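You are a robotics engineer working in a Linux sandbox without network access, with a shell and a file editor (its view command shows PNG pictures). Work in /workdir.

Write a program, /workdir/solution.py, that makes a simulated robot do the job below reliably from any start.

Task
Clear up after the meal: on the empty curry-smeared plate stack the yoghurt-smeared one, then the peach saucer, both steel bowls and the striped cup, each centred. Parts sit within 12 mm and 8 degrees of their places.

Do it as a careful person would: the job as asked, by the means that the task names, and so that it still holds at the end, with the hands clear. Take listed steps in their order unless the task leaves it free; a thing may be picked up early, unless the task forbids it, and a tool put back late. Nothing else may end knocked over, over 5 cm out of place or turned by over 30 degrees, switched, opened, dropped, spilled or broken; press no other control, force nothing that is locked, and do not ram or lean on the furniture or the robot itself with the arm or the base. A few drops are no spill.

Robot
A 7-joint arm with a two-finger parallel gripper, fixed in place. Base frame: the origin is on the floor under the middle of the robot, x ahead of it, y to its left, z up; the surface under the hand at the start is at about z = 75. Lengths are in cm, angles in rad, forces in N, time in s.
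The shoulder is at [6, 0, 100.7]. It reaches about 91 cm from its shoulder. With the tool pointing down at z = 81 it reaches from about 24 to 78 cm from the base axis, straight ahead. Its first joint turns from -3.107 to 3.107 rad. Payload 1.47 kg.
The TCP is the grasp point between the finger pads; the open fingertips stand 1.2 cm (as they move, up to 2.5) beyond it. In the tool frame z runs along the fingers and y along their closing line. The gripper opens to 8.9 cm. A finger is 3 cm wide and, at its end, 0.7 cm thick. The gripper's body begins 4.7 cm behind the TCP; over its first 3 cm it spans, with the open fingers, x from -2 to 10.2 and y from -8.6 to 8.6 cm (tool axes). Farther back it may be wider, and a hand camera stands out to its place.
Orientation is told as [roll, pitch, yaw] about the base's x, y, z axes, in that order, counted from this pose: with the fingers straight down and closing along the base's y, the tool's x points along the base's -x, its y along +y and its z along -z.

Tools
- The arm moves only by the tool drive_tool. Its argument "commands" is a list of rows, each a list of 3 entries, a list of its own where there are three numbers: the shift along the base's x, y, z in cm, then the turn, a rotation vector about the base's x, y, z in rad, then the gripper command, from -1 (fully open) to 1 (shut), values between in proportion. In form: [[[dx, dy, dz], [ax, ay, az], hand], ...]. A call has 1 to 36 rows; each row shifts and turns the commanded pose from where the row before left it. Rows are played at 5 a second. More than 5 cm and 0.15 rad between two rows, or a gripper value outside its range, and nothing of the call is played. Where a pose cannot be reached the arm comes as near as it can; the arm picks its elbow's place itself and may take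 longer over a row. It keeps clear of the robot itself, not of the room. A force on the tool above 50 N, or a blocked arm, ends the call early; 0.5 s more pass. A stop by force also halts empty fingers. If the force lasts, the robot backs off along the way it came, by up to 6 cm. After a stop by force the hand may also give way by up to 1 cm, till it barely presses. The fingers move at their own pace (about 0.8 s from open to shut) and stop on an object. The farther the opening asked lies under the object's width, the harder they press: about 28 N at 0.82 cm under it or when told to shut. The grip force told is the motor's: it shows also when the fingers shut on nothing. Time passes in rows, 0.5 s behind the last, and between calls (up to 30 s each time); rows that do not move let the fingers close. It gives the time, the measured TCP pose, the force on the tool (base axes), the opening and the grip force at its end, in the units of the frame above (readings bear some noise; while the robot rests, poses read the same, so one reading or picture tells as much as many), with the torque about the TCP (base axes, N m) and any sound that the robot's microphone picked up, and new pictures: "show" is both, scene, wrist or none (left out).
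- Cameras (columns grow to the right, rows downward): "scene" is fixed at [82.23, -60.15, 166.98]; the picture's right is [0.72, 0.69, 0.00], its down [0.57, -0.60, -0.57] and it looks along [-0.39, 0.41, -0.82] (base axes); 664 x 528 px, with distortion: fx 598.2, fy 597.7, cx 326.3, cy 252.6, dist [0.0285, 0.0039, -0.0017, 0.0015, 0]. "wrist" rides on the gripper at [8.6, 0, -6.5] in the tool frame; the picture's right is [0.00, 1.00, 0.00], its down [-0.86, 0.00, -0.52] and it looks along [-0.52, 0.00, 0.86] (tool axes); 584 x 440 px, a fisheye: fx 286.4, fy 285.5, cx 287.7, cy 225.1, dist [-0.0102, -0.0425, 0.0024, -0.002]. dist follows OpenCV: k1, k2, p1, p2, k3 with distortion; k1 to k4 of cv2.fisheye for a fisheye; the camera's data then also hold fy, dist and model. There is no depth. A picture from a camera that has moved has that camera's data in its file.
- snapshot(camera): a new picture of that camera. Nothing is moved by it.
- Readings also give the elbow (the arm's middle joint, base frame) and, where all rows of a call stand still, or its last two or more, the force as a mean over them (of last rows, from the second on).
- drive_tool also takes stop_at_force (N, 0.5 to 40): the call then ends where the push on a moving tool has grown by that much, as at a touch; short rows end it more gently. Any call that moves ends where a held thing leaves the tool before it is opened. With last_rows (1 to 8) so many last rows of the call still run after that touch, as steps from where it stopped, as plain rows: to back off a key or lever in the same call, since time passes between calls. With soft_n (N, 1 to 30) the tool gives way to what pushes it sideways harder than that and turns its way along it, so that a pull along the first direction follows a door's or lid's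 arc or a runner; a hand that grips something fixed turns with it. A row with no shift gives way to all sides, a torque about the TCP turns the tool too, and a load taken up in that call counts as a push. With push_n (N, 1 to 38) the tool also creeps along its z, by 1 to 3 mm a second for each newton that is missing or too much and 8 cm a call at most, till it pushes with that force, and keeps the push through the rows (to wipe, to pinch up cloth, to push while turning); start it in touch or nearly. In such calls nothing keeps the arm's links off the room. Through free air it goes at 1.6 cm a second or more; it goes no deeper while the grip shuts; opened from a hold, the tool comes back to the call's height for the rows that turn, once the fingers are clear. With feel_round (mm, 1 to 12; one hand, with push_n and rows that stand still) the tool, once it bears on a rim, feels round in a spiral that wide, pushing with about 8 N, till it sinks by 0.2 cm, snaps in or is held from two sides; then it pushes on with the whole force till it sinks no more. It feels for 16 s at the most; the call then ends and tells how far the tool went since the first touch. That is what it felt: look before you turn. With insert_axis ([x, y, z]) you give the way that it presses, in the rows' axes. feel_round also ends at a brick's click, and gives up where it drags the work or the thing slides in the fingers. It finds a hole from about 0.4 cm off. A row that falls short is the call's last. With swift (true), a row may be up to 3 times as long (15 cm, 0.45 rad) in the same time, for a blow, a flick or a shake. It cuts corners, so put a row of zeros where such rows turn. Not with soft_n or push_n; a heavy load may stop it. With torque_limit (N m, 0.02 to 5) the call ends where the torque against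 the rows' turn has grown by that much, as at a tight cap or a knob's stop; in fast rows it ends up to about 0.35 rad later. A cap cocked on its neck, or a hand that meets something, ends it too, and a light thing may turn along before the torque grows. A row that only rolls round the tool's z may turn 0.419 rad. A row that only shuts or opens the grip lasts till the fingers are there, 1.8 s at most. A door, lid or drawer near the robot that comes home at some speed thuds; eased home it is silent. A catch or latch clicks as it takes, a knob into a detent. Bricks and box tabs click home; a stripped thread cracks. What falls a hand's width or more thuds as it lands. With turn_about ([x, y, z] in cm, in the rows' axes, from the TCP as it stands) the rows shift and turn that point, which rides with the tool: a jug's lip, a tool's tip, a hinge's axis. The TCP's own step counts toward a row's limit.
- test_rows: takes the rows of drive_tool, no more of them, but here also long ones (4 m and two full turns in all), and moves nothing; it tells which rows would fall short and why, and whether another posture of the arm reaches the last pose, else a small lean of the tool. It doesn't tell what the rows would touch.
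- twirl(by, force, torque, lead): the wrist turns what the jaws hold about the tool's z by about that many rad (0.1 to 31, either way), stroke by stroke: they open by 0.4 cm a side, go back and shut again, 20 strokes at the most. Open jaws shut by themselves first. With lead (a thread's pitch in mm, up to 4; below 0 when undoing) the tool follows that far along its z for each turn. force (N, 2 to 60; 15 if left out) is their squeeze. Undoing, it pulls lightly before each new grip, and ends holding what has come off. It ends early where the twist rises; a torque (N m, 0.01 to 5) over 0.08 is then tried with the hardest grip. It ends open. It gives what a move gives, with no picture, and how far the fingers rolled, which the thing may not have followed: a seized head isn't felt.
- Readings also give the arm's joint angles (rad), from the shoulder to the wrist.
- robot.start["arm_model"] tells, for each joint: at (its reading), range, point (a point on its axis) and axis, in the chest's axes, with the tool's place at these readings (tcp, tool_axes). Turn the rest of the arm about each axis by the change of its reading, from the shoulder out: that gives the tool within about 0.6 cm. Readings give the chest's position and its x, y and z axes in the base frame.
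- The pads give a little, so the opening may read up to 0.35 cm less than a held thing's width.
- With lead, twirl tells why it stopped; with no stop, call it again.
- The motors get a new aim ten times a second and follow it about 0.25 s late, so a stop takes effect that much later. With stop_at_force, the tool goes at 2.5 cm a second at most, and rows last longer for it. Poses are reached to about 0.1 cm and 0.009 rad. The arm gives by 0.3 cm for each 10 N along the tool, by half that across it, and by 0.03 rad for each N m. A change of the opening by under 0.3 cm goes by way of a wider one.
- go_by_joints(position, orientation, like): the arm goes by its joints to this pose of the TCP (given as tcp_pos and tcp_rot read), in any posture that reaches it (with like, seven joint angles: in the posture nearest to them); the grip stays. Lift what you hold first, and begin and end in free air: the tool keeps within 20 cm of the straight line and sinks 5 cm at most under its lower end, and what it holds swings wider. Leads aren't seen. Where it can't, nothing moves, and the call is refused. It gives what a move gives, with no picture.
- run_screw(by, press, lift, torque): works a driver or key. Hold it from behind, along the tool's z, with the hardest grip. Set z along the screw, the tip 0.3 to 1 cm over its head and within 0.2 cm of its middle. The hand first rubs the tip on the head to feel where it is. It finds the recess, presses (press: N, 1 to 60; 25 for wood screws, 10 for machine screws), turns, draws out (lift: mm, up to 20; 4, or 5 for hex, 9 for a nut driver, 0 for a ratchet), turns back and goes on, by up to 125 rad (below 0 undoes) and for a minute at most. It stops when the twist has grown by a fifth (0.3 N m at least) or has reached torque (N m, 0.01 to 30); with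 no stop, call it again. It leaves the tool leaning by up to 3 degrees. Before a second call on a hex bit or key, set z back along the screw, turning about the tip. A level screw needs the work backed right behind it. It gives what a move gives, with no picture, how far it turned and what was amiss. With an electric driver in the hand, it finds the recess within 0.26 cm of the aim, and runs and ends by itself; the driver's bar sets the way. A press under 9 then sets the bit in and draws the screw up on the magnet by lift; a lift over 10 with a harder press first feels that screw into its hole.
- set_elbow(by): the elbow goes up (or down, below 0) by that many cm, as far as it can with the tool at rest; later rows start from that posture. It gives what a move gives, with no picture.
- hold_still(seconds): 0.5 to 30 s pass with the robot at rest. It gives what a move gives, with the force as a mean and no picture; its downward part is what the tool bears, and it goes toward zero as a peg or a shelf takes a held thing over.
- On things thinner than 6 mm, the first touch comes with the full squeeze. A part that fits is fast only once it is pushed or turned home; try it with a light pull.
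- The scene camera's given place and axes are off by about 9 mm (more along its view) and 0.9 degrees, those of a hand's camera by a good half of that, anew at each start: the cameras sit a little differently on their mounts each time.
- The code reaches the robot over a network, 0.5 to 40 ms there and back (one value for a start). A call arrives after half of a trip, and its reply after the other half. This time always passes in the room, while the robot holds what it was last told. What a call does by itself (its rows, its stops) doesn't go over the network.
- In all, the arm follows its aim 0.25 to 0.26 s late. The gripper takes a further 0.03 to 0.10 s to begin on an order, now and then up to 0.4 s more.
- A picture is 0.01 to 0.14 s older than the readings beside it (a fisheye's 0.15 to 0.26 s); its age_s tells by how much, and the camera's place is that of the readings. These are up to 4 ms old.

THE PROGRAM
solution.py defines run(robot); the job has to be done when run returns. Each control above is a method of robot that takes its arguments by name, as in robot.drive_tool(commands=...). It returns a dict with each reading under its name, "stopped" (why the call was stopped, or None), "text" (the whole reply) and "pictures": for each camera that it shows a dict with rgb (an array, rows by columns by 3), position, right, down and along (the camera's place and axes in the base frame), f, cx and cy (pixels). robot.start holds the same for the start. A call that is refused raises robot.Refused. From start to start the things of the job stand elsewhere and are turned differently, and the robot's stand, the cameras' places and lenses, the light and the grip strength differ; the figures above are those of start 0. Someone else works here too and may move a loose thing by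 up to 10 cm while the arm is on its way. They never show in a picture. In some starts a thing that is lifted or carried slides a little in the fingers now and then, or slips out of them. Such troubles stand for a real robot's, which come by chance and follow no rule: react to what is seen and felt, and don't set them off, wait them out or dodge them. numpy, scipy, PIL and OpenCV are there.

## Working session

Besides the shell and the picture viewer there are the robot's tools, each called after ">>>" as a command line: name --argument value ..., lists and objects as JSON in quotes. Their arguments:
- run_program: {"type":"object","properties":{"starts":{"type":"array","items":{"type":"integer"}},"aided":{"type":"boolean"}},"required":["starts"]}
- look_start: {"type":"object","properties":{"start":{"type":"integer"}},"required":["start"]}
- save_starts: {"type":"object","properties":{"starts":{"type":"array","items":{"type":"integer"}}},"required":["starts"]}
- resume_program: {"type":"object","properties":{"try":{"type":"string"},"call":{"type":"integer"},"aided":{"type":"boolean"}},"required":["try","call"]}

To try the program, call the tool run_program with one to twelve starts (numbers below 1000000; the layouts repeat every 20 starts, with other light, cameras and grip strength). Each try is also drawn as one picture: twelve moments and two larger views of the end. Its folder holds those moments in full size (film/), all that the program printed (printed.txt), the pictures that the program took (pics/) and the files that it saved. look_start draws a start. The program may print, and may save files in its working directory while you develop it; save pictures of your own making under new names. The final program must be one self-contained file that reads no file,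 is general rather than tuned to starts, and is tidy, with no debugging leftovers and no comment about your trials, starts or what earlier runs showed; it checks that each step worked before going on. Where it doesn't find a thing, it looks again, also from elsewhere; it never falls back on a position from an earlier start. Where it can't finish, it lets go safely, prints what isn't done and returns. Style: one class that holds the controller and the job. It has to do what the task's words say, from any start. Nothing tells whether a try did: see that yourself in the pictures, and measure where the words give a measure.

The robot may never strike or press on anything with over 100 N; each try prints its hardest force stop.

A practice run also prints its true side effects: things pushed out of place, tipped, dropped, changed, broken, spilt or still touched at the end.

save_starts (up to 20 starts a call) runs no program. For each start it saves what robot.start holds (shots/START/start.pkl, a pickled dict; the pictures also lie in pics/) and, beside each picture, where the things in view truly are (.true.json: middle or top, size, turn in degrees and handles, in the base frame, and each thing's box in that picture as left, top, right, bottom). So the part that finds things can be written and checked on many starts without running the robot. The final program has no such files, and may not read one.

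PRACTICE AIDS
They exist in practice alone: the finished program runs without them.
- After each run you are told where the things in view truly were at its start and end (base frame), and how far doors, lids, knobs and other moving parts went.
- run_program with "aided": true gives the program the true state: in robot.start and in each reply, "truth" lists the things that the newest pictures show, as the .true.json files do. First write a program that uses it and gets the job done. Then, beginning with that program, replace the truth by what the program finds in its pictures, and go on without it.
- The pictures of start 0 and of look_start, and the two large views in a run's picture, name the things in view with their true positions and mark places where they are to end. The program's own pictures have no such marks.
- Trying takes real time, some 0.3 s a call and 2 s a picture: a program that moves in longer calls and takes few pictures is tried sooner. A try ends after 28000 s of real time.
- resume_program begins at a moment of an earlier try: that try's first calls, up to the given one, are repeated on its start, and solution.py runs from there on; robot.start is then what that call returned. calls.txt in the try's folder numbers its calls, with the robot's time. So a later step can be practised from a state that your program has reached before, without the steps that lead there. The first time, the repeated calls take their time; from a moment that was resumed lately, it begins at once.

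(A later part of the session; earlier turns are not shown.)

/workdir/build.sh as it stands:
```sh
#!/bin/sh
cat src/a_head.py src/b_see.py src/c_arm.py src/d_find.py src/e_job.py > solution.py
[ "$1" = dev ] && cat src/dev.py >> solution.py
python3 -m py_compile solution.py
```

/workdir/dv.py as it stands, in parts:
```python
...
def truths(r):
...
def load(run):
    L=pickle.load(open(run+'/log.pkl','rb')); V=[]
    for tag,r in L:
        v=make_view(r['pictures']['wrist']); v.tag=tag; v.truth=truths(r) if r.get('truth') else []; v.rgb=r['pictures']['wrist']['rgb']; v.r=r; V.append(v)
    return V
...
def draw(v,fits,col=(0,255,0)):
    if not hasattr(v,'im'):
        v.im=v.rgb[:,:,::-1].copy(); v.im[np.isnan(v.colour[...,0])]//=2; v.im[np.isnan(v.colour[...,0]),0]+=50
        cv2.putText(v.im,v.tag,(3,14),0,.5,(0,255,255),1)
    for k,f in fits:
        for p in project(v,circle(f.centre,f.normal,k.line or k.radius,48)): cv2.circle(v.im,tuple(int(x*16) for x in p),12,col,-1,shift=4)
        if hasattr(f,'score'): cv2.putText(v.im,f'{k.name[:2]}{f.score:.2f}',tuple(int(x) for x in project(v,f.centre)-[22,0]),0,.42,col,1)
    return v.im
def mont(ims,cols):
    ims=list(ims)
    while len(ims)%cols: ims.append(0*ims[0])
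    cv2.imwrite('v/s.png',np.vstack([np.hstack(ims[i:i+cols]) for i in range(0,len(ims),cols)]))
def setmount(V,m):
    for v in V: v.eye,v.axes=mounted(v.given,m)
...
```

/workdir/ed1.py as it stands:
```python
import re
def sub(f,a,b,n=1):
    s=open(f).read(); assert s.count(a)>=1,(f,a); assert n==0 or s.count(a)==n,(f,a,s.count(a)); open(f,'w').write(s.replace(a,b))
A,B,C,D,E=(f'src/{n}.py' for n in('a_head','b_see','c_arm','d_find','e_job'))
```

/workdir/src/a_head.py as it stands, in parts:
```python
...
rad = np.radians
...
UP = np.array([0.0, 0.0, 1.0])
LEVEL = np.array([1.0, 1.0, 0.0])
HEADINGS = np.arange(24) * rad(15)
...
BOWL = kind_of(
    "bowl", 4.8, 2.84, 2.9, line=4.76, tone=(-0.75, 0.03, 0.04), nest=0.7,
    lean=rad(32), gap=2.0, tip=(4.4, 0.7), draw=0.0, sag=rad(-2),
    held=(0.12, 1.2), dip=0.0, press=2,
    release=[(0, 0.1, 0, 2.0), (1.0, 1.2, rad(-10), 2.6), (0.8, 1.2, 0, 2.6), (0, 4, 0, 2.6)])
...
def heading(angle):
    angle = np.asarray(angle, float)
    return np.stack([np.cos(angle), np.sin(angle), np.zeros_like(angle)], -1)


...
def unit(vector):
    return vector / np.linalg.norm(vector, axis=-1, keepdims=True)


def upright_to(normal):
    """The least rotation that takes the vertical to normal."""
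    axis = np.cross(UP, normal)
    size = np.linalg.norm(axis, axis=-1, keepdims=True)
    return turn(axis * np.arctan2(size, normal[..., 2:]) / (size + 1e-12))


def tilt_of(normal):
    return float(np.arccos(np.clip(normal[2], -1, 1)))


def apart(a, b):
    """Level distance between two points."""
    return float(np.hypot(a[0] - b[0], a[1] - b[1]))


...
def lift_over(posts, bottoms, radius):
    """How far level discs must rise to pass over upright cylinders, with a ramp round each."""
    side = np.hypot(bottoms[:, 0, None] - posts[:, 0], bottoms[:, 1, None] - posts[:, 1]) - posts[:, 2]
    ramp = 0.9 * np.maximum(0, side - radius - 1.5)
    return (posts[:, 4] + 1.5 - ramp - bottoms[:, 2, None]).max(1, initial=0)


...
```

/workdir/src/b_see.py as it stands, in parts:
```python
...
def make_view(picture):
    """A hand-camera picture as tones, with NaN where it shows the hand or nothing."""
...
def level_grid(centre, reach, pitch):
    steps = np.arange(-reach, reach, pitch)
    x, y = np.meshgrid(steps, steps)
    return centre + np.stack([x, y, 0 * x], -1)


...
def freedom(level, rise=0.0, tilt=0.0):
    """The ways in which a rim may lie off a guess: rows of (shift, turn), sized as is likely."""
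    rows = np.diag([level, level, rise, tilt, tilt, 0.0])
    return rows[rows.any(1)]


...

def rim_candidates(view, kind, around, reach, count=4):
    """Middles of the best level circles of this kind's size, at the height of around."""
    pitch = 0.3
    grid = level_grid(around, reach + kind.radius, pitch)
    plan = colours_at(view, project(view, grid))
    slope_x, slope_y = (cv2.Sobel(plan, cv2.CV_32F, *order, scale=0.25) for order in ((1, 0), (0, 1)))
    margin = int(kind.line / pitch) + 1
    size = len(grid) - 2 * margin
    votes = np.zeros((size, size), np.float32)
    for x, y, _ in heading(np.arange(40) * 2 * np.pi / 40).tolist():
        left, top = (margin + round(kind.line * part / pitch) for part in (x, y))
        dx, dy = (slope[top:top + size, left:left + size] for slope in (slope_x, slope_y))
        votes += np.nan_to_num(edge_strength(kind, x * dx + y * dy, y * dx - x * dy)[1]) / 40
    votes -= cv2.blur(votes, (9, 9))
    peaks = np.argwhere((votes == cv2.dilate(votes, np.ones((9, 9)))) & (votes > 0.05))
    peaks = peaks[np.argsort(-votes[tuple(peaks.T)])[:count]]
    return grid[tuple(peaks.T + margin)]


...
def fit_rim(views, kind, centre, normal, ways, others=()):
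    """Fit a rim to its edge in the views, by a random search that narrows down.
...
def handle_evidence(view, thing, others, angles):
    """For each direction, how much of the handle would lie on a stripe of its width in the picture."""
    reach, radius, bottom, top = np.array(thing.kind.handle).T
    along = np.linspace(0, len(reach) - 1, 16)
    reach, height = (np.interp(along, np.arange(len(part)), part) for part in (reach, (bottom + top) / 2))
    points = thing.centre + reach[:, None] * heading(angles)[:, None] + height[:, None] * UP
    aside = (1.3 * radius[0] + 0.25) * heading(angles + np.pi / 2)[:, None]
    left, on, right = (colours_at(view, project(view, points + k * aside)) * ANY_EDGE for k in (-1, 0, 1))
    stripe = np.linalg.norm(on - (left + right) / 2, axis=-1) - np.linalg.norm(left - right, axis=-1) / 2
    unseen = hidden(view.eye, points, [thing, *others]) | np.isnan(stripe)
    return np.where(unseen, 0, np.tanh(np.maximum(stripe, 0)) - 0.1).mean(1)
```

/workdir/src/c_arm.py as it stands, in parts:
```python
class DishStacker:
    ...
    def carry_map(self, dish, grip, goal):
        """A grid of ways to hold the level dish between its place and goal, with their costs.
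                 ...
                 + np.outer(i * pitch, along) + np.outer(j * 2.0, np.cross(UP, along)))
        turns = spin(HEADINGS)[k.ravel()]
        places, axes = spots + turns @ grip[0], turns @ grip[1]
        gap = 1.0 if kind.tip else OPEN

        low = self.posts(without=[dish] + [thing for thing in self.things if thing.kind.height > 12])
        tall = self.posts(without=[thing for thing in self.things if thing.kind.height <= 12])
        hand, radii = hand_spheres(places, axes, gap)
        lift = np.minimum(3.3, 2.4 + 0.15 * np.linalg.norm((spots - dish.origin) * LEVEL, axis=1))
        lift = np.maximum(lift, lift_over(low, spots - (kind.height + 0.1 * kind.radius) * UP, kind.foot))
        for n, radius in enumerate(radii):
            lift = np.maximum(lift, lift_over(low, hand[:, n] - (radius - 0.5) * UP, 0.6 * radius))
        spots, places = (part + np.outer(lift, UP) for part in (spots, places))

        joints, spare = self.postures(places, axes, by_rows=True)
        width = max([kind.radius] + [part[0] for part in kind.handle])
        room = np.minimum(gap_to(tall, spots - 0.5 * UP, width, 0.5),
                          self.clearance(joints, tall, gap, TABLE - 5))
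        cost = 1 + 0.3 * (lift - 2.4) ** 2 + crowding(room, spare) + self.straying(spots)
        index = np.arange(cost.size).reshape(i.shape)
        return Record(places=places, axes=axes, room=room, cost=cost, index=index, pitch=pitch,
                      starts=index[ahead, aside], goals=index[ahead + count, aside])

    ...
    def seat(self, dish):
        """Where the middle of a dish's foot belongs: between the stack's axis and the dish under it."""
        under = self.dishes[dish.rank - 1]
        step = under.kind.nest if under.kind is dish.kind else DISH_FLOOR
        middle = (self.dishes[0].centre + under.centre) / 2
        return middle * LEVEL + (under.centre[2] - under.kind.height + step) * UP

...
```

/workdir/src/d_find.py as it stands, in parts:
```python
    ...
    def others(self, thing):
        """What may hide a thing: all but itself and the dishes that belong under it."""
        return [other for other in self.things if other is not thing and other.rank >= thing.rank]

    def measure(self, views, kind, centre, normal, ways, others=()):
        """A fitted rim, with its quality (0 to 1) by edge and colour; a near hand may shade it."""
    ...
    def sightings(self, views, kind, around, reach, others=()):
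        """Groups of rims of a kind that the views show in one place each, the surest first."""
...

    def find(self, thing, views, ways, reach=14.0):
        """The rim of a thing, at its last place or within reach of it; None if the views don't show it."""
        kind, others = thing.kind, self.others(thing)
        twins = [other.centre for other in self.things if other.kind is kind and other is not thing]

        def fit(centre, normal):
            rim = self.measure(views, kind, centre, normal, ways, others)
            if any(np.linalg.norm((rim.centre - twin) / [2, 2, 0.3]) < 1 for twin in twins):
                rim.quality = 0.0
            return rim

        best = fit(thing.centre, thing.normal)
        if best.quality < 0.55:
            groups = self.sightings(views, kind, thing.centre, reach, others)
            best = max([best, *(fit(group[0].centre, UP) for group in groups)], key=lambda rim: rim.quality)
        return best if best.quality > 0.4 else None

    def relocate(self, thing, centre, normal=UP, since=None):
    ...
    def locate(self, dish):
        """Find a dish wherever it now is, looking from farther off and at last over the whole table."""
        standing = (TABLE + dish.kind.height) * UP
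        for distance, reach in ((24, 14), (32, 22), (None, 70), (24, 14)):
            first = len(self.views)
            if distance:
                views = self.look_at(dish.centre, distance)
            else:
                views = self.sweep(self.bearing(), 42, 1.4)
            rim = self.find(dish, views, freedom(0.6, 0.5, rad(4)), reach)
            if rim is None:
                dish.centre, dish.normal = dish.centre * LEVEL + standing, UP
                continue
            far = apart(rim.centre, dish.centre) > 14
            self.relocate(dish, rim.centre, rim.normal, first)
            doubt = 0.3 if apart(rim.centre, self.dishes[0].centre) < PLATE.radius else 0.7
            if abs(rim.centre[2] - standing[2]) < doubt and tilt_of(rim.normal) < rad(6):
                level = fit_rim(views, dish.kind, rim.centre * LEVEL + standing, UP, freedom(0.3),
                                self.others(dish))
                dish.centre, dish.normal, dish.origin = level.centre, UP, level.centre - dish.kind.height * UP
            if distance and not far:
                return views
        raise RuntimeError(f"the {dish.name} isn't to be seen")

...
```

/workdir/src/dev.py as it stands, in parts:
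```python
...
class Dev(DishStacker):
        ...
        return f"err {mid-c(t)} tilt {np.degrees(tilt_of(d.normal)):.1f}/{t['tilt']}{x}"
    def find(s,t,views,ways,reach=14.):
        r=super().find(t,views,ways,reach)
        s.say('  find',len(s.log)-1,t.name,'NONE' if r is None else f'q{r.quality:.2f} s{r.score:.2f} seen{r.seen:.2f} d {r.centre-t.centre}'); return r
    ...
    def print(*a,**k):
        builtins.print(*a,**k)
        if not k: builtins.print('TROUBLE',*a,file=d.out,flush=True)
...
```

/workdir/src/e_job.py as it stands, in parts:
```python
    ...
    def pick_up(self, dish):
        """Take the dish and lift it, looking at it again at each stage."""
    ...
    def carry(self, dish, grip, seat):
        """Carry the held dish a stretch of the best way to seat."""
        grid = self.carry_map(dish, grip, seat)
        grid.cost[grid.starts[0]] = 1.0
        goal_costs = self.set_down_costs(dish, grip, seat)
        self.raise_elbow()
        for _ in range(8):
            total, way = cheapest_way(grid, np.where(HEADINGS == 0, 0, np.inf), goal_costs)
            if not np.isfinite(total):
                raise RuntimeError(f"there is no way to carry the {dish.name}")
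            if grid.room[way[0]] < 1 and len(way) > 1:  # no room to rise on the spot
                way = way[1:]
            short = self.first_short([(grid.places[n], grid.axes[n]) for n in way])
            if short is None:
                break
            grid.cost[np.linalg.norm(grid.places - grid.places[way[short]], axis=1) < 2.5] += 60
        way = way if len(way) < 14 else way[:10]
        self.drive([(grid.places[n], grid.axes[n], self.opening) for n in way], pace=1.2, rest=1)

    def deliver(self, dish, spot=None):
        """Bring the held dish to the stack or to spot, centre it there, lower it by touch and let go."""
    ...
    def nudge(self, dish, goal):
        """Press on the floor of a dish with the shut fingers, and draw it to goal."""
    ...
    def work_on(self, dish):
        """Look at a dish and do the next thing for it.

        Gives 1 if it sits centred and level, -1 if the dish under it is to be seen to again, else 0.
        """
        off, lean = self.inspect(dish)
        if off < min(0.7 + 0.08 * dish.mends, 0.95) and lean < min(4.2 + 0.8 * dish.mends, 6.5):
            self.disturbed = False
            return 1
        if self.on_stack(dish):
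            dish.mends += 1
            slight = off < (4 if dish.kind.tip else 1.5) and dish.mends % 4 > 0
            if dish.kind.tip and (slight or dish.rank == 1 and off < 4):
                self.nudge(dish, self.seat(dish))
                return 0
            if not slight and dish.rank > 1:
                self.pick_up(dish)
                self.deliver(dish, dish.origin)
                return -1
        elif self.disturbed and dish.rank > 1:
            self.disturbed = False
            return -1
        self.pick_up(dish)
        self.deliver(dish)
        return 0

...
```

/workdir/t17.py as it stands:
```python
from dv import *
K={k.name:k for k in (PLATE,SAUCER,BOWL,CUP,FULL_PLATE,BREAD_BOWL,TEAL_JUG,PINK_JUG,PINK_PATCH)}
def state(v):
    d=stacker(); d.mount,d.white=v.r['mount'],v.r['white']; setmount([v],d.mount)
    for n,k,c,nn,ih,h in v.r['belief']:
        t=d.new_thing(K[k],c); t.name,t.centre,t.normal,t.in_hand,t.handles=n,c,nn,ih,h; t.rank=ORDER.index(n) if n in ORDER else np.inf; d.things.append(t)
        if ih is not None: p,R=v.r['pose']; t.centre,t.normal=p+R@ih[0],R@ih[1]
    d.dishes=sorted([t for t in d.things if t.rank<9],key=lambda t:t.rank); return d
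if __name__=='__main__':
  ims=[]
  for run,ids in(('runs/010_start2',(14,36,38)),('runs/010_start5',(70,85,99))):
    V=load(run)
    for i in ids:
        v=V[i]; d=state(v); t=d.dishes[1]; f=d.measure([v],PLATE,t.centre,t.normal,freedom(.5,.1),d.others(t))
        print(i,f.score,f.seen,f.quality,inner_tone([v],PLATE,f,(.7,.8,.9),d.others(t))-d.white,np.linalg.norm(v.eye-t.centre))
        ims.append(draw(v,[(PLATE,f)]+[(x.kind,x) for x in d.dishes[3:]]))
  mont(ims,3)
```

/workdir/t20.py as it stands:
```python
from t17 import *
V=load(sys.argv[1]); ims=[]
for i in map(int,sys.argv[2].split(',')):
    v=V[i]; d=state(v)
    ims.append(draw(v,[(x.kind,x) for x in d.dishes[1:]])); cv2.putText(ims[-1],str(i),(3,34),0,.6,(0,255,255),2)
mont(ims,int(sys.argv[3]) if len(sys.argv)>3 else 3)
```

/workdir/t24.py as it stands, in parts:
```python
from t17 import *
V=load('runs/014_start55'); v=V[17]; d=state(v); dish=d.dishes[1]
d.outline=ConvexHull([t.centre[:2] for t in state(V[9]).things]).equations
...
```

View /workdir/v/s.png

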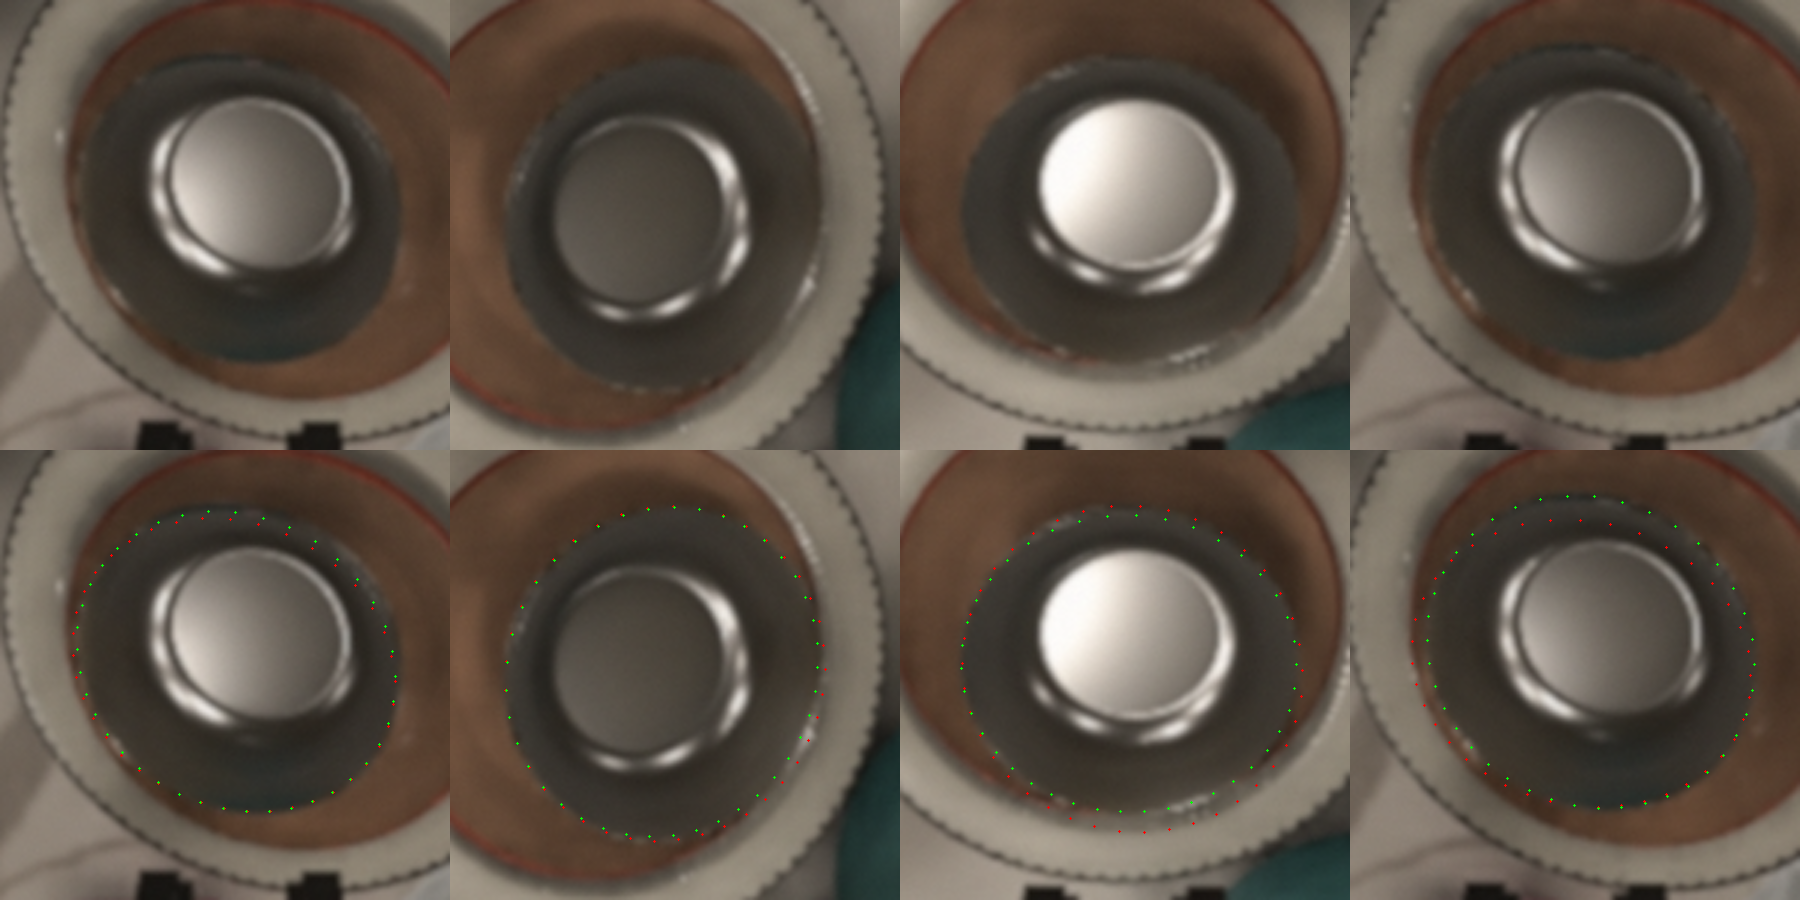

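```bash
cd /workdir; cat > t26.py <<'E'
from t17 import *
import os,copy
if not os.path.exists('bowls.pkl'):
    cases=[]
    for run in sorted(glob.glob('runs/01[2-4]*')):
        if not os.path.exists(run+'/log.pkl'): continue
        L=pickle.load(open(run+'/log.pkl','rb'))
        i=0
        while i<len(L)-1:
            tag,r=L[i]
            if tag.startswith('look') and 'bowl' in tag and L[i+1][0]==tag:
                b=[x for x in r['belief'] if x[0]==tag[5:]][0]
                if b[2][2]>78.5: cases.append((run[5:],i,L[i:i+2],L[min(i+2,len(L)-1)][1]['mount']))
                i+=2
            else: i+=1
    pickle.dump(cases,open('bowls.pkl','wb'))
cases=pickle.load(open('bowls.pkl','rb'))
def prep(c):
    V=[]
    for tag,r in c[2]:
        v=make_view(r['pictures']['wrist']); v.tag=tag; v.truth=truths(r); v.rgb=r['pictures']['wrist']['rgb']; v.r=r; V.append(v)
    d=state(V[1]); setmount(V,c[3]); b=[x for x in d.dishes if x.name==V[0].tag[5:]][0]
    T=sorted([t for v in V for t in v.truth if t.kind is BOWL and apart(t.centre,b.centre)<5],key=lambda t:-t.centre[2])[0]
    return d,V,b,T
if __name__=='__main__':
  res={}
  for c in cases:
    d,V,b,T=prep(c); s=f'{c[0]} {c[1]} r{b.rank} true {T.tilt:2d}'
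    for nm,e in (('any',None),('a',(3,6,3)),('b',(2,10,3)),('c',(0,12,4)),('d',(3,12,0))):
        k=copy.copy(BOWL); k.edge=e
        r=fit_rim(V,k,b.centre,b.normal,freedom(.6,.5,rad(4)),d.others(b))
        err=r.centre-1.34*(r.normal-UP)-T.centre; te=np.degrees(tilt_of(r.normal))-T.tilt
        s+=f' | {r.score:.2f} {te:5.1f} {np.linalg.norm(err):.2f}'; res.setdefault(nm,[]).append((r.score,abs(te),np.linalg.norm(err)))
    print(s)
  for nm,x in res.items(): x=np.array(x); print(nm,x.mean(0),np.percentile(x,90,axis=0),x.max(0),x[:,0].min())
E
python3 t26.py
```

```text
012_start21 38 r3 true  1 | 0.93   0.7 0.12 | 0.72   2.4 0.10 | 0.80   1.9 0.11 | 0.89   1.8 0.16 | 0.82   2.7 0.11
012_start21 49 r4 true  1 | 0.76   1.1 0.19 | 0.73   0.9 0.16 | 0.69   0.8 0.16 | 0.55   2.0 0.21 | 0.77   0.8 0.16
012_start21 51 r4 true  1 | 0.78   1.3 0.14 | 0.71   1.1 0.11 | 0.69   1.3 0.12 | 0.64   1.4 0.16 | 0.73   1.7 0.13
012_start22 46 r3 true  1 | 0.74   1.6 0.13 | 0.66   1.3 0.11 | 0.68   1.2 0.15 | 0.66   0.7 0.21 | 0.70   1.3 0.12
012_start22 58 r4 true 13 | 0.77  -3.3 0.18 | 0.46 -10.7 1.09 | 0.55  -9.9 1.06 | 0.61  -4.1 0.22 | 0.54 -10.1 1.22
012_start22 63 r4 true  1 | 0.61   4.8 0.36 | 0.51   2.4 0.26 | 0.62   3.5 0.32 | 0.58   2.7 0.33 | 0.64   2.9 0.31
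012_start22 68 r4 true  1 | 0.65   3.6 0.46 | 0.49   1.9 0.34 | 0.61   3.2 0.38 | 0.62   3.5 0.43 | 0.63   3.4 0.33
012_start23 42 r3 true  0 | 0.89   1.0 0.32 | 0.69   1.4 0.26 | 0.83   1.1 0.20 | 0.90   1.4 0.29 | 0.82   0.9 0.25
012_start23 53 r4 true  4 | 0.77   3.0 0.27 | 0.65   3.2 0.22 | 0.66   3.9 0.28 | 0.69   3.6 0.28 | 0.70   3.9 0.27
012_start23 58 r4 true  3 | 0.77   0.5 0.25 | 0.60   4.1 0.20 | 0.66   3.9 0.27 | 0.74  -1.2 0.20 | 0.72   4.9 0.17
012_start30 39 r3 true  1 | 0.74   0.4 0.21 | 0.66   0.4 0.24 | 0.71   0.7 0.22 | 0.71   0.9 0.26 | 0.73   0.3 0.22
012_start30 50 r4 true  4 | 0.74  -0.3 0.20 | 0.59   3.9 0.26 | 0.64   4.0 0.28 | 0.64  -1.3 0.19 | 0.66   4.5 0.24
012_start32 45 r3 true  1 | 0.92   0.5 0.11 | 0.68   1.7 0.17 | 0.75   0.1 0.13 | 0.81   0.5 0.18 | 0.77   1.3 0.18
012_start32 56 r4 true  4 | 0.77   1.9 0.24 | 0.64   3.1 0.12 | 0.68   2.6 0.16 | 0.68  -2.7 0.18 | 0.73   2.6 0.14
012_start32 61 r4 true  2 | 0.79  -0.6 0.16 | 0.62  -1.0 0.17 | 0.69  -0.3 0.19 | 0.75   0.9 0.16 | 0.72  -1.4 0.17
012_start36 41 r3 true  1 | 0.86  -0.4 0.38 | 0.69   1.6 0.37 | 0.81   0.0 0.36 | 0.87  -0.4 0.46 | 0.80   1.7 0.37
012_start36 52 r4 true  2 | 0.73   2.9 0.27 | 0.54   2.7 0.19 | 0.63   2.7 0.25 | 0.63   2.1 0.27 | 0.64   1.9 0.25
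012_start36 57 r4 true  0 | 0.69   3.3 0.27 | 0.53   2.8 0.24 | 0.57   3.7 0.28 | 0.59   4.3 0.26 | 0.62   3.3 0.28
013_start40 47 r3 true  0 | 0.86   2.0 0.20 | 0.61   1.5 0.13 | 0.80   1.5 0.16 | 0.76   2.4 0.17 | 0.80   1.8 0.15
013_start40 49 r3 true  0 | 0.88   1.4 0.11 | 0.65   2.9 0.11 | 0.83   0.6 0.16 | 0.86   0.8 0.29 | 0.80   1.0 0.16
013_start40 60 r4 true  2 | 0.71   3.7 0.25 | 0.59   2.7 0.22 | 0.65   3.5 0.17 | 0.60   2.7 0.36 | 0.69   3.2 0.18
013_start40 62 r4 true  0 | 0.70   4.1 0.45 | 0.59   5.0 0.26 | 0.65   5.1 0.27 | 0.67   4.3 0.35 | 0.67   4.7 0.28
013_start40 64 r4 true  0 | 0.70   2.6 0.34 | 0.62   3.9 0.23 | 0.72   2.6 0.30 | 0.71   3.2 0.35 | 0.73   3.4 0.28
013_start44 39 r3 true  2 | 0.73   1.1 0.17 | 0.63  -1.0 0.23 | 0.72  -0.6 0.28 | 0.71   0.4 0.40 | 0.72  -1.2 0.21
013_start44 50 r4 true  2 | 0.69   2.6 0.29 | 0.56   2.7 0.26 | 0.62   1.9 0.33 | 0.59   1.3 0.27 | 0.65   2.2 0.26
013_start44 52 r4 true  1 | 0.71   1.8 0.33 | 0.52   3.4 0.23 | 0.64   2.3 0.28 | 0.68   2.6 0.36 | 0.67   2.2 0.22
013_start46 39 r3 true  0 | 0.87   0.4 0.12 | 0.74   1.8 0.13 | 0.86   0.6 0.14 | 0.80   0.6 0.16 | 0.81   2.6 0.11
013_start46 50 r4 true 14 | 0.87  -4.4 0.24 | 0.54 -12.4 1.30 | 0.59 -13.6 1.29 | 0.63  -3.7 0.39 | 0.60 -12.9 1.31
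013_start46 52 r4 true  0 | 0.75   2.8 0.19 | 0.57   1.5 0.34 | 0.59   3.5 0.21 | 0.59   2.8 0.08 | 0.63   4.6 0.16
013_start46 54 r4 true  0 | 0.83   2.5 0.17 | 0.65   1.7 0.13 | 0.73   2.0 0.14 | 0.77   3.4 0.15 | 0.72   1.2 0.11
013_start48 47 r3 true  1 | 0.89   1.3 0.20 | 0.66   1.6 0.26 | 0.82   0.9 0.23 | 0.88   0.6 0.23 | 0.83   0.8 0.21
013_start48 58 r4 true 12 | 0.81  -0.3 0.29 | 0.60  -0.5 0.47 | 0.55 -10.5 0.86 | 0.56 -10.8 0.97 | 0.68  -0.3 0.43
013_start48 60 r4 true  1 | 0.62   1.4 0.32 | 0.60   2.2 0.23 | 0.64   1.1 0.22 | 0.60   2.3 0.29 | 0.69   1.6 0.18
013_start49 47 r3 true  1 | 0.80   0.2 0.14 | 0.64   0.2 0.11 | 0.74   0.5 0.11 | 0.83   0.5 0.10 | 0.76   0.9 0.07
013_start49 58 r4 true  0 | 0.73   3.4 0.17 | 0.65   1.6 0.25 | 0.69   1.1 0.23 | 0.60   2.8 0.07 | 0.73   1.8 0.24
013_start49 60 r4 true  1 | 0.84   1.0 0.18 | 0.67   1.5 0.09 | 0.73   0.8 0.18 | 0.77   0.5 0.21 | 0.73   1.8 0.10
013_start53 39 r3 true  0 | 0.92   0.9 0.05 | 0.75   1.1 0.11 | 0.85   0.4 0.08 | 0.87   0.7 0.08 | 0.84   0.5 0.11
013_start53 50 r4 true  0 | 0.78   5.4 0.07 | 0.53   4.7 0.17 | 0.67   4.0 0.11 | 0.71   3.9 0.09 | 0.66   3.9 0.16
013_start53 52 r4 true  0 | 0.78   5.3 0.08 | 0.56   5.6 0.10 | 0.67   6.2 0.06 | 0.73   5.1 0.08 | 0.65   3.4 0.26
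013_start53 54 r4 true  0 | 0.84   1.0 0.03 | 0.68   3.7 0.15 | 0.74   2.1 0.14 | 0.77   2.6 0.19 | 0.75   2.6 0.10
013_start55 40 r3 true  1 | 0.81   0.2 0.13 | 0.67  -0.6 0.10 | 0.78  -0.3 0.11 | 0.80   0.5 0.12 | 0.78  -0.3 0.12
013_start55 42 r3 true  1 | 0.89  -0.7 0.19 | 0.69   1.3 0.19 | 0.83   0.7 0.23 | 0.89   0.3 0.22 | 0.80   1.4 0.19
013_start55 53 r4 true 11 | 0.86  -1.4 0.21 | 0.55   0.1 0.31 | 0.61   0.1 0.36 | 0.56  -4.4 0.23 | 0.65  -0.5 0.36
013_start55 55 r4 true  1 | 0.76   1.7 0.10 | 0.67   1.4 0.08 | 0.67   0.9 0.12 | 0.59   2.2 0.22 | 0.74   1.1 0.09
013_start57 39 r3 true  1 | 0.91  -0.2 0.12 | 0.75   1.6 0.09 | 0.88   0.0 0.12 | 0.89  -0.4 0.15 | 0.85   0.3 0.11
013_start57 50 r4 true  0 | 0.86   2.5 0.20 | 0.64   1.9 0.15 | 0.70   2.5 0.21 | 0.76   3.2 0.24 | 0.69   1.6 0.22
013_start58 67 r3 true  1 | 0.83   0.3 0.20 | 0.67   0.8 0.14 | 0.77   0.2 0.17 | 0.74   1.6 0.16 | 0.77   0.7 0.13
013_start58 78 r4 true  8 | 0.75   1.5 0.25 | 0.50   3.3 0.16 | 0.58   1.8 0.20 | 0.65  -4.6 0.26 | 0.58   1.9 0.11
013_start58 80 r4 true  5 | 0.63   4.5 0.25 | 0.56   4.2 0.15 | 0.62   3.5 0.16 | 0.65   4.8 0.31 | 0.66   4.2 0.14
013_start58 82 r4 true  1 | 0.63   0.9 0.16 | 0.59   2.9 0.15 | 0.61   3.0 0.20 | 0.63   3.1 0.35 | 0.68   2.6 0.17
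014_start42 47 r3 true  2 | 0.83  -0.9 0.24 | 0.65  -0.6 0.30 | 0.80  -0.9 0.26 | 0.83   0.1 0.31 | 0.78  -0.4 0.29
014_start42 58 r4 true  1 | 0.76   3.1 0.18 | 0.63   3.1 0.18 | 0.66   3.7 0.16 | 0.61   2.0 0.24 | 0.70   2.7 0.19
014_start42 60 r4 true  1 | 0.65   4.2 0.23 | 0.55   1.5 0.15 | 0.61   2.5 0.12 | 0.59   2.8 0.16 | 0.65   2.0 0.14
014_start42 62 r4 true  1 | 0.68  10.7 0.65 | 0.61   1.0 0.15 | 0.63   2.9 0.14 | 0.64   0.8 0.22 | 0.69   1.7 0.15
014_start42 64 r4 true  1 | 0.68  -0.2 0.06 | 0.63   0.1 0.12 | 0.62  -0.2 0.23 | 0.59   5.1 0.30 | 0.72   0.1 0.10
014_start45 39 r3 true  1 | 0.83   1.0 0.13 | 0.64   1.3 0.22 | 0.73   1.0 0.12 | 0.83   2.2 0.17 | 0.74   0.7 0.20
014_start45 50 r4 true 12 | 0.78  -3.6 0.12 | 0.52  -8.1 1.35 | 0.60  -5.3 0.28 | 0.66  -4.7 0.18 | 0.55  -9.1 1.35
014_start45 52 r4 true  1 | 0.67   4.0 0.10 | 0.55   2.1 0.31 | 0.62   2.3 0.11 | 0.66   3.1 0.14 | 0.62   3.0 0.14
014_start47 42 r3 true  1 | 0.89  -0.4 0.14 | 0.68  -0.3 0.17 | 0.83  -0.5 0.15 | 0.88  -0.5 0.16 | 0.80  -0.0 0.15
014_start47 53 r4 true  1 | 0.77   0.5 0.22 | 0.64   1.3 0.25 | 0.68   1.3 0.24 | 0.66   2.1 0.24 | 0.72   0.7 0.24
014_start51 44 r3 true  1 | 0.81   0.0 0.19 | 0.68  -0.7 0.23 | 0.74  -0.3 0.23 | 0.73   1.0 0.24 | 0.80  -0.1 0.26
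014_start51 55 r4 true 12 | 0.78  -1.7 0.26 | 0.48   2.2 0.64 | 0.52  -8.2 0.21 | 0.52  -8.1 0.33 | 0.56  -7.8 0.22
014_start51 57 r4 true  1 | 0.65   2.5 0.23 | 0.53   2.2 0.25 | 0.56   3.2 0.25 | 0.56   3.9 0.17 | 0.63   2.8 0.25
014_start55 63 r3 true  0 | 0.89   1.5 0.22 | 0.59   3.3 0.22 | 0.80   1.7 0.22 | 0.88   0.6 0.26 | 0.77   1.6 0.22
014_start55 74 r4 true  6 | 0.79  -1.4 0.27 | 0.59   1.7 0.17 | 0.68  -1.3 0.16 | 0.69  -0.2 0.24 | 0.68   0.9 0.16
014_start55 76 r4 true  3 | 0.74  -1.0 0.22 | 0.63   2.6 0.10 | 0.76   1.7 0.13 | 0.73   1.2 0.22 | 0.75   3.2 0.12
014_start58 42 r3 true  1 | 0.76  -0.8 0.13 | 0.52  -0.4 0.19 | 0.67  -0.5 0.19 | 0.75   0.9 0.27 | 0.61  -0.4 0.16
014_start58 53 r4 true  1 | 0.70   0.8 0.23 | 0.64   1.7 0.14 | 0.69   1.5 0.19 | 0.72   1.8 0.27 | 0.74   1.1 0.14
014_start58 55 r4 true  1 | 0.76   2.5 0.15 | 0.66   1.8 0.10 | 0.71   2.2 0.13 | 0.76   3.0 0.16 | 0.72   2.1 0.11
any [0.78 1.96 0.21] [0.89 4.13 0.32] [ 0.93 10.66  0.65] 0.6122098565101624
a [0.62 2.37 0.25] [0.69 4.13 0.34] [ 0.75 12.37  1.35] 0.46399977803230286
b [0.69 2.38 0.24] [0.82 4.21 0.32] [ 0.88 13.65  1.29] 0.5221133828163147
c [0.71 2.36 0.24] [0.87 4.47 0.35] [ 0.9  10.77  0.97] 0.5212478637695312
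d [0.71 2.36 0.24] [0.8  4.5  0.31] [ 0.85 12.92  1.35] 0.5368406176567078
```

```bash
cd /workdir; cat > e8.py <<'E'
from ed1 import *
sub(C,'''        lift = np.minimum(3.3, 2.4 + 0.15 * np.linalg.norm((spots - dish.origin) * LEVEL, axis=1))
        lift = np.maximum(lift, lift_over(low, spots - (kind.height + 0.1 * kind.radius) * UP, kind.foot))
''','''        gone = np.linalg.norm((spots - dish.origin) * LEVEL, axis=1)
        slide = np.minimum(0.5 + 0.3 * gone, max(1.5, 0.3 * kind.radius))  # how far it may sink in the grip
        lift = np.maximum(np.minimum(3.3, 2.4 + 0.15 * gone),
                          lift_over(low, spots - np.outer(kind.height + slide, UP), kind.foot))
''')
sub(C,'''        return Record(places=places, axes=axes, room=room, cost=cost, index=index, pitch=pitch,
                      starts''','''        return Record(spots=spots, places=places, axes=axes, room=room, cost=cost, index=index, pitch=pitch,
                      starts''')
sub(E,'''        """Carry the held dish a stretch of the best way to seat."""
        grid = self.carry_map(dish, grip, seat)
        grid.cost[grid.starts[0]] = 1.0
''','''        """Carry the held dish a stretch of the best way to seat; the last stretch is a short one."""
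        grid = self.carry_map(dish, grip, seat)
        grid.cost[grid.starts[0]] = 1.0
        if apart(seat, dish.origin) < 0.1:  # there is room where it came from
            grid.cost[grid.goals] = 1.0
''')
sub(E,'''        way = way if len(way) < 14 else way[:10]
''','''        far = sum(apart(grid.spots[n], seat) > 2 * dish.kind.radius + 3 for n in way)
        way = way if far < 4 else way[:far if far < 14 else 10]
''')
sub(E,'''            slight = off < (4 if dish.kind.tip else 1.5) and dish.mends % 4 > 0
            if dish.kind.tip and (slight or dish.rank == 1 and off < 4):
                self.nudge(dish, self.seat(dish))
                return 0
            if not slight and dish.rank > 1:
                self.pick_up(dish)
                self.deliver(dish, dish.origin)
                return -1
''','''            limits = (4, 4, 4, 1.5) if dish.kind.tip else (1.5, 0)  # what is mended in place, try by try
            if off < limits[(dish.mends - 1) % len(limits)]:
                if dish.kind.tip:
                    self.nudge(dish, self.seat(dish))
                    return 0
            elif dish.rank > 1:
                self.pick_up(dish)
                self.deliver(dish, dish.origin)
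                return -1
''')
E
python3 e8.py && sh build.sh dev && sed -i "s|s+=f' . c{min(cost,9999):4.0f} {pr:4.1f} r{g.room\[way\].min():4.1f}'|s+=f' \| c{min(cost,9999):4.0f} r{g.room[way[1:]].min():4.1f} h{(g.spots[way][:,2]-k.height-75).max():.1f}'|" tp.py && python3 tp.py
```

```text
 0 a -45 | c   0 r 0.8 h6.8 | c  40 r 4.8 h6.7 | c  25 r 3.5 h9.9 | c   0 r 3.2 h9.9 | c   1 r 4.1 h8.0 17
 1 a -45 | c   8 r 0.8 h6.8 | c   0 r 3.9 h6.7 | c   6 r 3.7 h9.9 | c   0 r 3.2 h9.9 | c   1 r 3.6 h8.0 16
 2 a   0 | c  30 r 0.8 h6.8 SLIDE 4728>85 [2.6 1.5] | c  39 r 3.4 h6.7 | c  25 r 3.2 h9.9 | c   0 r 2.8 h9.9 | c  87 r 3.7 h8.0 18
 3 a   0 | c  30 r 0.8 h6.8 | c  37 r 2.9 h6.7 | c  25 r 3.5 h9.9 | c   0 r 3.4 h9.9 | c  68 r 3.1 h8.0 17
 4 a   0 | c  30 r 0.8 h6.8 | c  29 r 2.9 h6.7 | c  25 r 3.5 h9.9 | c   0 r 3.3 h9.9 | c  83 r 3.2 h8.0 17
 5 a -45 | c   0 r 0.8 h6.8 | c 156 r 3.5 h6.7 | c  25 r 3.2 h9.9 | c   0 r 3.8 h9.9 | c   1 r 4.1 h8.0 17
 6 a -45 | c   9 r 0.8 h6.8 | c   2 r 3.4 h6.7 | c  25 r 3.3 h9.9 | c   0 r 3.3 h9.9 | c   1 r 4.1 h8.0 17
 7 a   0 | c  30 r 0.8 h6.8 SLIDE 970>59 [2.6 1.5] | c  13 r 3.4 h6.7 | c   0 r 2.5 h9.9 | c   0 r 3.6 h9.9 | c  74 r 3.7 h8.0 17
 8 a   0 | c  30 r 0.8 h6.8 | c   0 r 2.9 h6.7 | c  53 r 3.7 h9.9 | c   0 r 3.1 h9.9 | c  68 r 3.0 h8.0 17
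 9 a   0 | c  30 r 0.8 h6.8 | c  23 r 3.2 h6.7 | c  25 r 2.7 h9.9 | c   0 r 3.4 h9.9 | c  80 r 3.7 h8.0 16
10 a   0 | c  31 r 0.8 h6.8 | c  69 r 3.3 h6.7 | c  17 r 2.8 h9.9 | c   0 r 3.3 h9.9 | c  80 r 3.7 h8.0 16
11 a -45 | c   0 r 0.8 h6.8 | c  44 r 3.5 h6.7 | c  25 r 3.6 h9.9 | c   0 r 2.8 h9.9 | c   1 r 3.7 h8.0 17
12 a -45 | c   0 r 0.8 h6.8 | c  22 r 5.0 h6.7 | c  25 r 2.0 h9.0 | c   0 r 2.4 h9.9 | c  14 r 3.7 h8.0 17
13 a -45 | c   0 r 0.8 h6.8 SLIDE 1027>74 [2.9  0.78] | c  29 r 4.7 h6.7 | c  13 r 3.6 h9.9 | c   0 r 3.1 h9.9 | c   1 r 3.6 h8.0 19
14 a   0 | c  30 r 0.8 h6.8 | c   1 r 2.9 h6.7 | c  25 r 3.2 h9.9 | c   0 r 3.3 h9.9 | c  68 r 3.1 h8.0 17
15 a -45 | c  19 r 0.7 h6.8 | c   0 r 3.7 h6.7 | c   0 r 3.3 h9.9 | c   0 r 3.3 h9.9 | c  52 r 3.5 h8.0 17
16 a -90 | c   0 r 0.8 h6.8 SLIDE 676>54 [2.6 1.5] | c   7 r 3.4 h6.7 | c  20 r 4.3 h9.9 | c   0 r 3.4 h9.9 | c  58 r 3.8 h8.0 20
17 a -45 | c   0 r 0.8 h6.8 | c  24 r 5.0 h6.7 | c  25 r 3.3 h9.9 | c   0 r 2.8 h9.9 | c  52 r 3.7 h8.0 17
18 a   0 | c  30 r 0.8 h6.8 SLIDE 10897>88 [ 4.76 -2.75] | c   0 r 3.4 h6.7 | c  25 r 2.9 h9.9 | c   0 r 3.6 h9.9 | c  84 r 3.8 h8.0 19
19 a -45 | c   9 r 0.8 h6.8 | c   1 r 3.5 h6.7 | c  25 r 3.7 h9.9 | c   0 r 3.3 h9.9 | c   1 r 3.6 h8.0 17
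```

```bash
cd /workdir; python3 t20.py runs/013_start55 119,120,122 3; sed -n 436,450p runs/013_start55/log.txt | cut -c1-150; awk 'length>110{print FILENAME": "FNR": "length}' src/[a-e]_*.py
```

```text
  LETGO [ 0.09 -0.01  0.88]
   . drive t 589.9 dt 1.5 [48.44 -1.35 84.29] 8.86 [0.3, 0.1, -0.5] q [-0.01  0.04 -0.04  2.39  0.06  0.7  -1.93]   
   . drive t 592.1 dt 2.2 [48.33 -1.35 91.29] 8.86 [-0.8, -0.1, 0.0] q [-0.01 -0.09 -0.04  2.31  0.04  0.91 -1.91]   
   . go_by t 593.2 dt 1.1 [ 47.13   0.5  100.08] 8.86 [-0.3, 0.6, 0.3] q [ 0.04 -0.24  0.01  2.2  -0.07  1.15 -2.02] dq 0.01  
   . go_by t 597.1 dt 3.9 [51.19  1.48 99.62] 8.86 [0.2, 0.3, 0.3] q [ 0.06  0.05  0.07  1.89 -0.21  1.38  0.72] dq 0.07  
  find 120 striped cup NONE
   . go_by t 598.7 dt 1.6 [ 52.64   4.45 103.93] 8.86 [-0.5, -0.7, -0.2] q [ 0.1   0.    0.12  1.84 -0.26  1.37  0.28] dq 0.12  
   . go_by t 602.0 dt 3.3 [ 43.06  -4.38 104.26] 8.86 [-0.3, -0.1, -0.5] q [-0.18 -0.41  0.04  2.23  0.06  1.26  2.45] dq 0.04  
  find 122 striped cup q0.41 s0.43 seen1.00 d [2.31 3.16 1.33]
  find 122 striped cup NONE
   . go_by t 603.8 dt 1.8 [ 43.2   10.36 107.19] 8.86 [-0.2, 0.4, -0.3] q [ 0.33 -0.29  0.02  2.04 -0.13  1.42  2.27] dq 0.01  
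   . go_by t 605.0 dt 1.2 [ 38.03  24.61 110.83] 8.86 [-0.6, 0.1, -0.1] q [ 0.81 -0.18  0.04  1.84 -0.32  1.59  2.1 ] dq 0.03  
   . go_by t 606.4 dt 1.4 [ 27.11  36.54 115.05] 8.86 [0.9, -0.5, 0.0] q [ 1.25 -0.06  0.09  1.65 -0.5   1.76  1.91] dq 0.10  
   . go_by t 608.4 dt 2.0 [ 39.64  25.42 115.05] 8.86 [0.6, -0.4, -0.7] q [ 1.03 -0.07 -0.08  1.66 -0.51  1.75  1.93] dq 0.08  
   . go_by t 609.6 dt 1.2 [ 46.91  10.33 115.  ] 8.86 [0.0, 0.1, 0.4] q [ 0.55 -0.07  0.    1.65 -0.51  1.76  1.92] dq 0.00  
```

View /workdir/v/s.png

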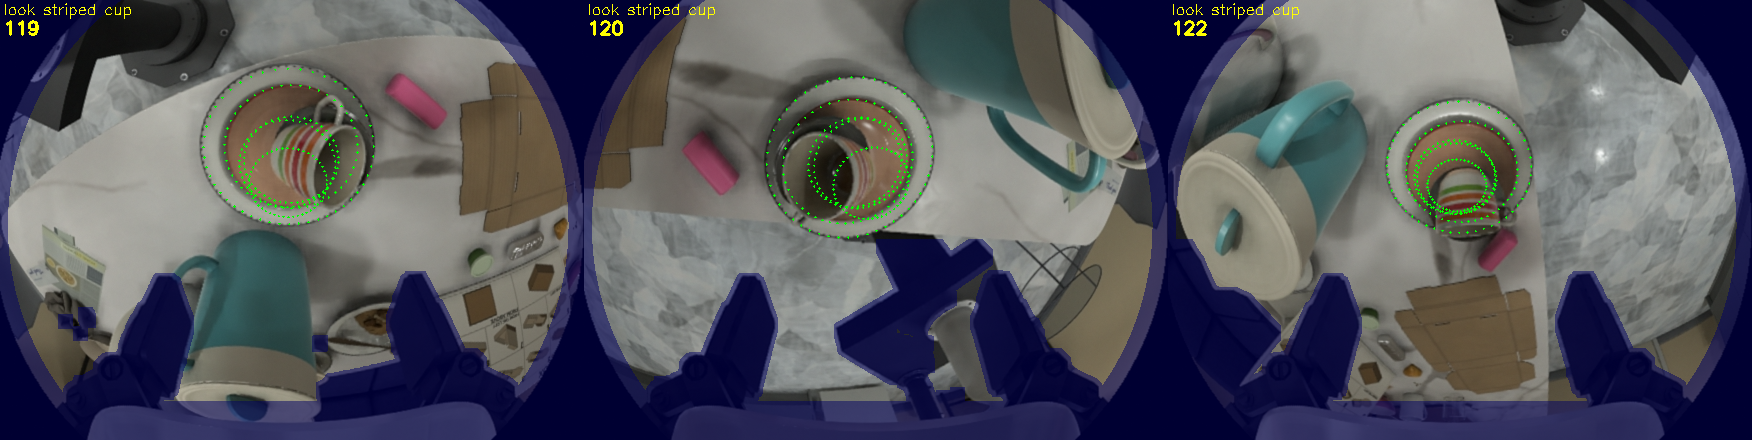

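```bash
cd /workdir; cat > e9.py <<'E'
from ed1 import *
sub(B,'''def rim_candidates(view, kind, around, reach, count=4):
    """Middles of the best level circles of this kind's size, at the height of around."""
    pitch = 0.3
    grid = level_grid(around, reach + kind.radius, pitch)
''','''def rim_candidates(view, kind, around, reach, normal=UP, count=4):
    """Middles of the best circles of this kind's size in a plane through around."""
    pitch = 0.3
    grid = around + level_grid(0, reach + kind.radius, pitch) @ upright_to(normal).T
''')
sub(B,'''    points = thing.centre + reach[:, None] * heading(angles)[:, None] + height[:, None] * UP
    aside = (1.3 * radius[0] + 0.25) * heading(angles + np.pi / 2)[:, None]
''','''    lean = upright_to(thing.normal).T
    points = thing.centre + (reach[:, None] * heading(angles)[:, None] + height[:, None] * UP) @ lean
    aside = (1.3 * radius[0] + 0.25) * heading(angles + np.pi / 2)[:, None] @ lean
''')
sub(D,'''    def find(self, thing, views, ways, reach=14.0):''','''    def find(self, thing, views, ways, reach=14.0, askew=False):''')
sub(D,'''        def fit(centre, normal):
            rim = self.measure(views, kind, centre, normal, ways, others)
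''','''        def fit(centre, normal, ways=ways):
            rim = self.measure(views, kind, centre, normal, ways, others)
''')
sub(D,'''        best = fit(thing.centre, thing.normal)
        if best.quality < 0.55:
            groups = self.sightings(views, kind, thing.centre, reach, others)
            best = max([best, *(fit(group[0].centre, UP) for group in groups)], key=lambda rim: rim.quality)
        return best if best.quality > 0.4 else None
''','''        rims = [fit(thing.centre, thing.normal)]
        if rims[0].quality < 0.55:
            groups = self.sightings(views, kind, thing.centre, reach, others)
            rims += [fit(group[0].centre, UP) for group in groups]
        if askew and max(rim.quality for rim in rims) < 0.5:
            for normal in ASKEW:
                around = thing.centre + kind.foot * np.sin(tilt_of(normal)) * UP
                rims += [fit(centre, normal, freedom(0.7, 0.9, rad(6))) for view in views
                         for centre in rim_candidates(view, kind, around, 9, normal, count=1)]
        best = max(rims, key=lambda rim: rim.quality)
        return best if best.quality > 0.4 else None
''')
sub(D,"rim = self.find(dish, views, freedom(0.6, 0.5, rad(4)), reach)","rim = self.find(dish, views, freedom(0.6, 0.5, rad(4)), reach, askew=bool(distance))")
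sub(D,'''        if askew and max(rim.quality for rim in rims) < 0.5:
            for normal in ASKEW:
                around = thing.centre + kind.foot * np.sin(tilt_of(normal)) * UP
''','''        if askew and max(rim.quality for rim in rims) < 0.5:
            for normal in unit(UP + np.vstack([0.35 * heading(HEADINGS[::4]), 0.8 * heading(HEADINGS[::2])])):
                around = thing.centre + kind.foot * np.sin(tilt_of(normal)) * UP
''')
sub('src/dev.py',"def find(s,t,views,ways,reach=14.):\n        r=super().find(t,views,ways,reach)","def find(s,t,views,ways,reach=14.,askew=False):\n        r=super().find(t,views,ways,reach,askew)")
E
python3 e9.py; sh build.sh dev; cat > t27.py <<'E'
from t17 import *
ims=[]
for run,ids,rank in (('runs/013_start55',(119,121),5),('runs/014_start55',(21,23),1)):
    V=load(run)
    for a in ids:
        d=state(V[a+1]); vs=V[a:a+2]; setmount(vs,d.mount); b=d.dishes[rank]; t=time.time()
        r=d.find(b,vs,freedom(.6,.5,rad(4)),14,True); T=[x for v in vs for x in v.truth if x.name==b.name][0]
        print(run,a,None if r is None else (round(r.quality,2),round(r.score,2),r.centre,np.degrees(tilt_of(r.normal))),T.centre,T.tilt,time.time()-t)
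        for v in vs: ims.append(draw(v,[(b.kind,r)] if r else []))
mont([cv2.resize(i,None,fx=.8,fy=.8) for i in ims],4)
E
python3 t27.py
```

```text
runs/013_start55 119 (np.float32(0.77), np.float32(0.78), array([51.46,  2.04, 84.23]), np.float64(41.02781864725822)) [49.71  0.7  85.11] 42 1.8867998123168945
runs/013_start55 121 (np.float32(0.52), np.float32(0.53), array([51.12,  1.84, 83.82]), np.float64(7.014674795034799)) [49.71  0.7  85.11] 42 0.23058629035949707
runs/014_start55 21 (np.float32(0.89), np.float32(0.89), array([45.97, -1.91, 79.43]), np.float64(23.923147075299312)) [46.2  -1.6  79.44] 23 2.0056962966918945
runs/014_start55 23 (np.float32(0.92), np.float32(0.93), array([45.84, -2.02, 79.15]), np.float64(23.307067816833033)) [46.2  -1.6  79.44] 23 2.0363683700561523
```

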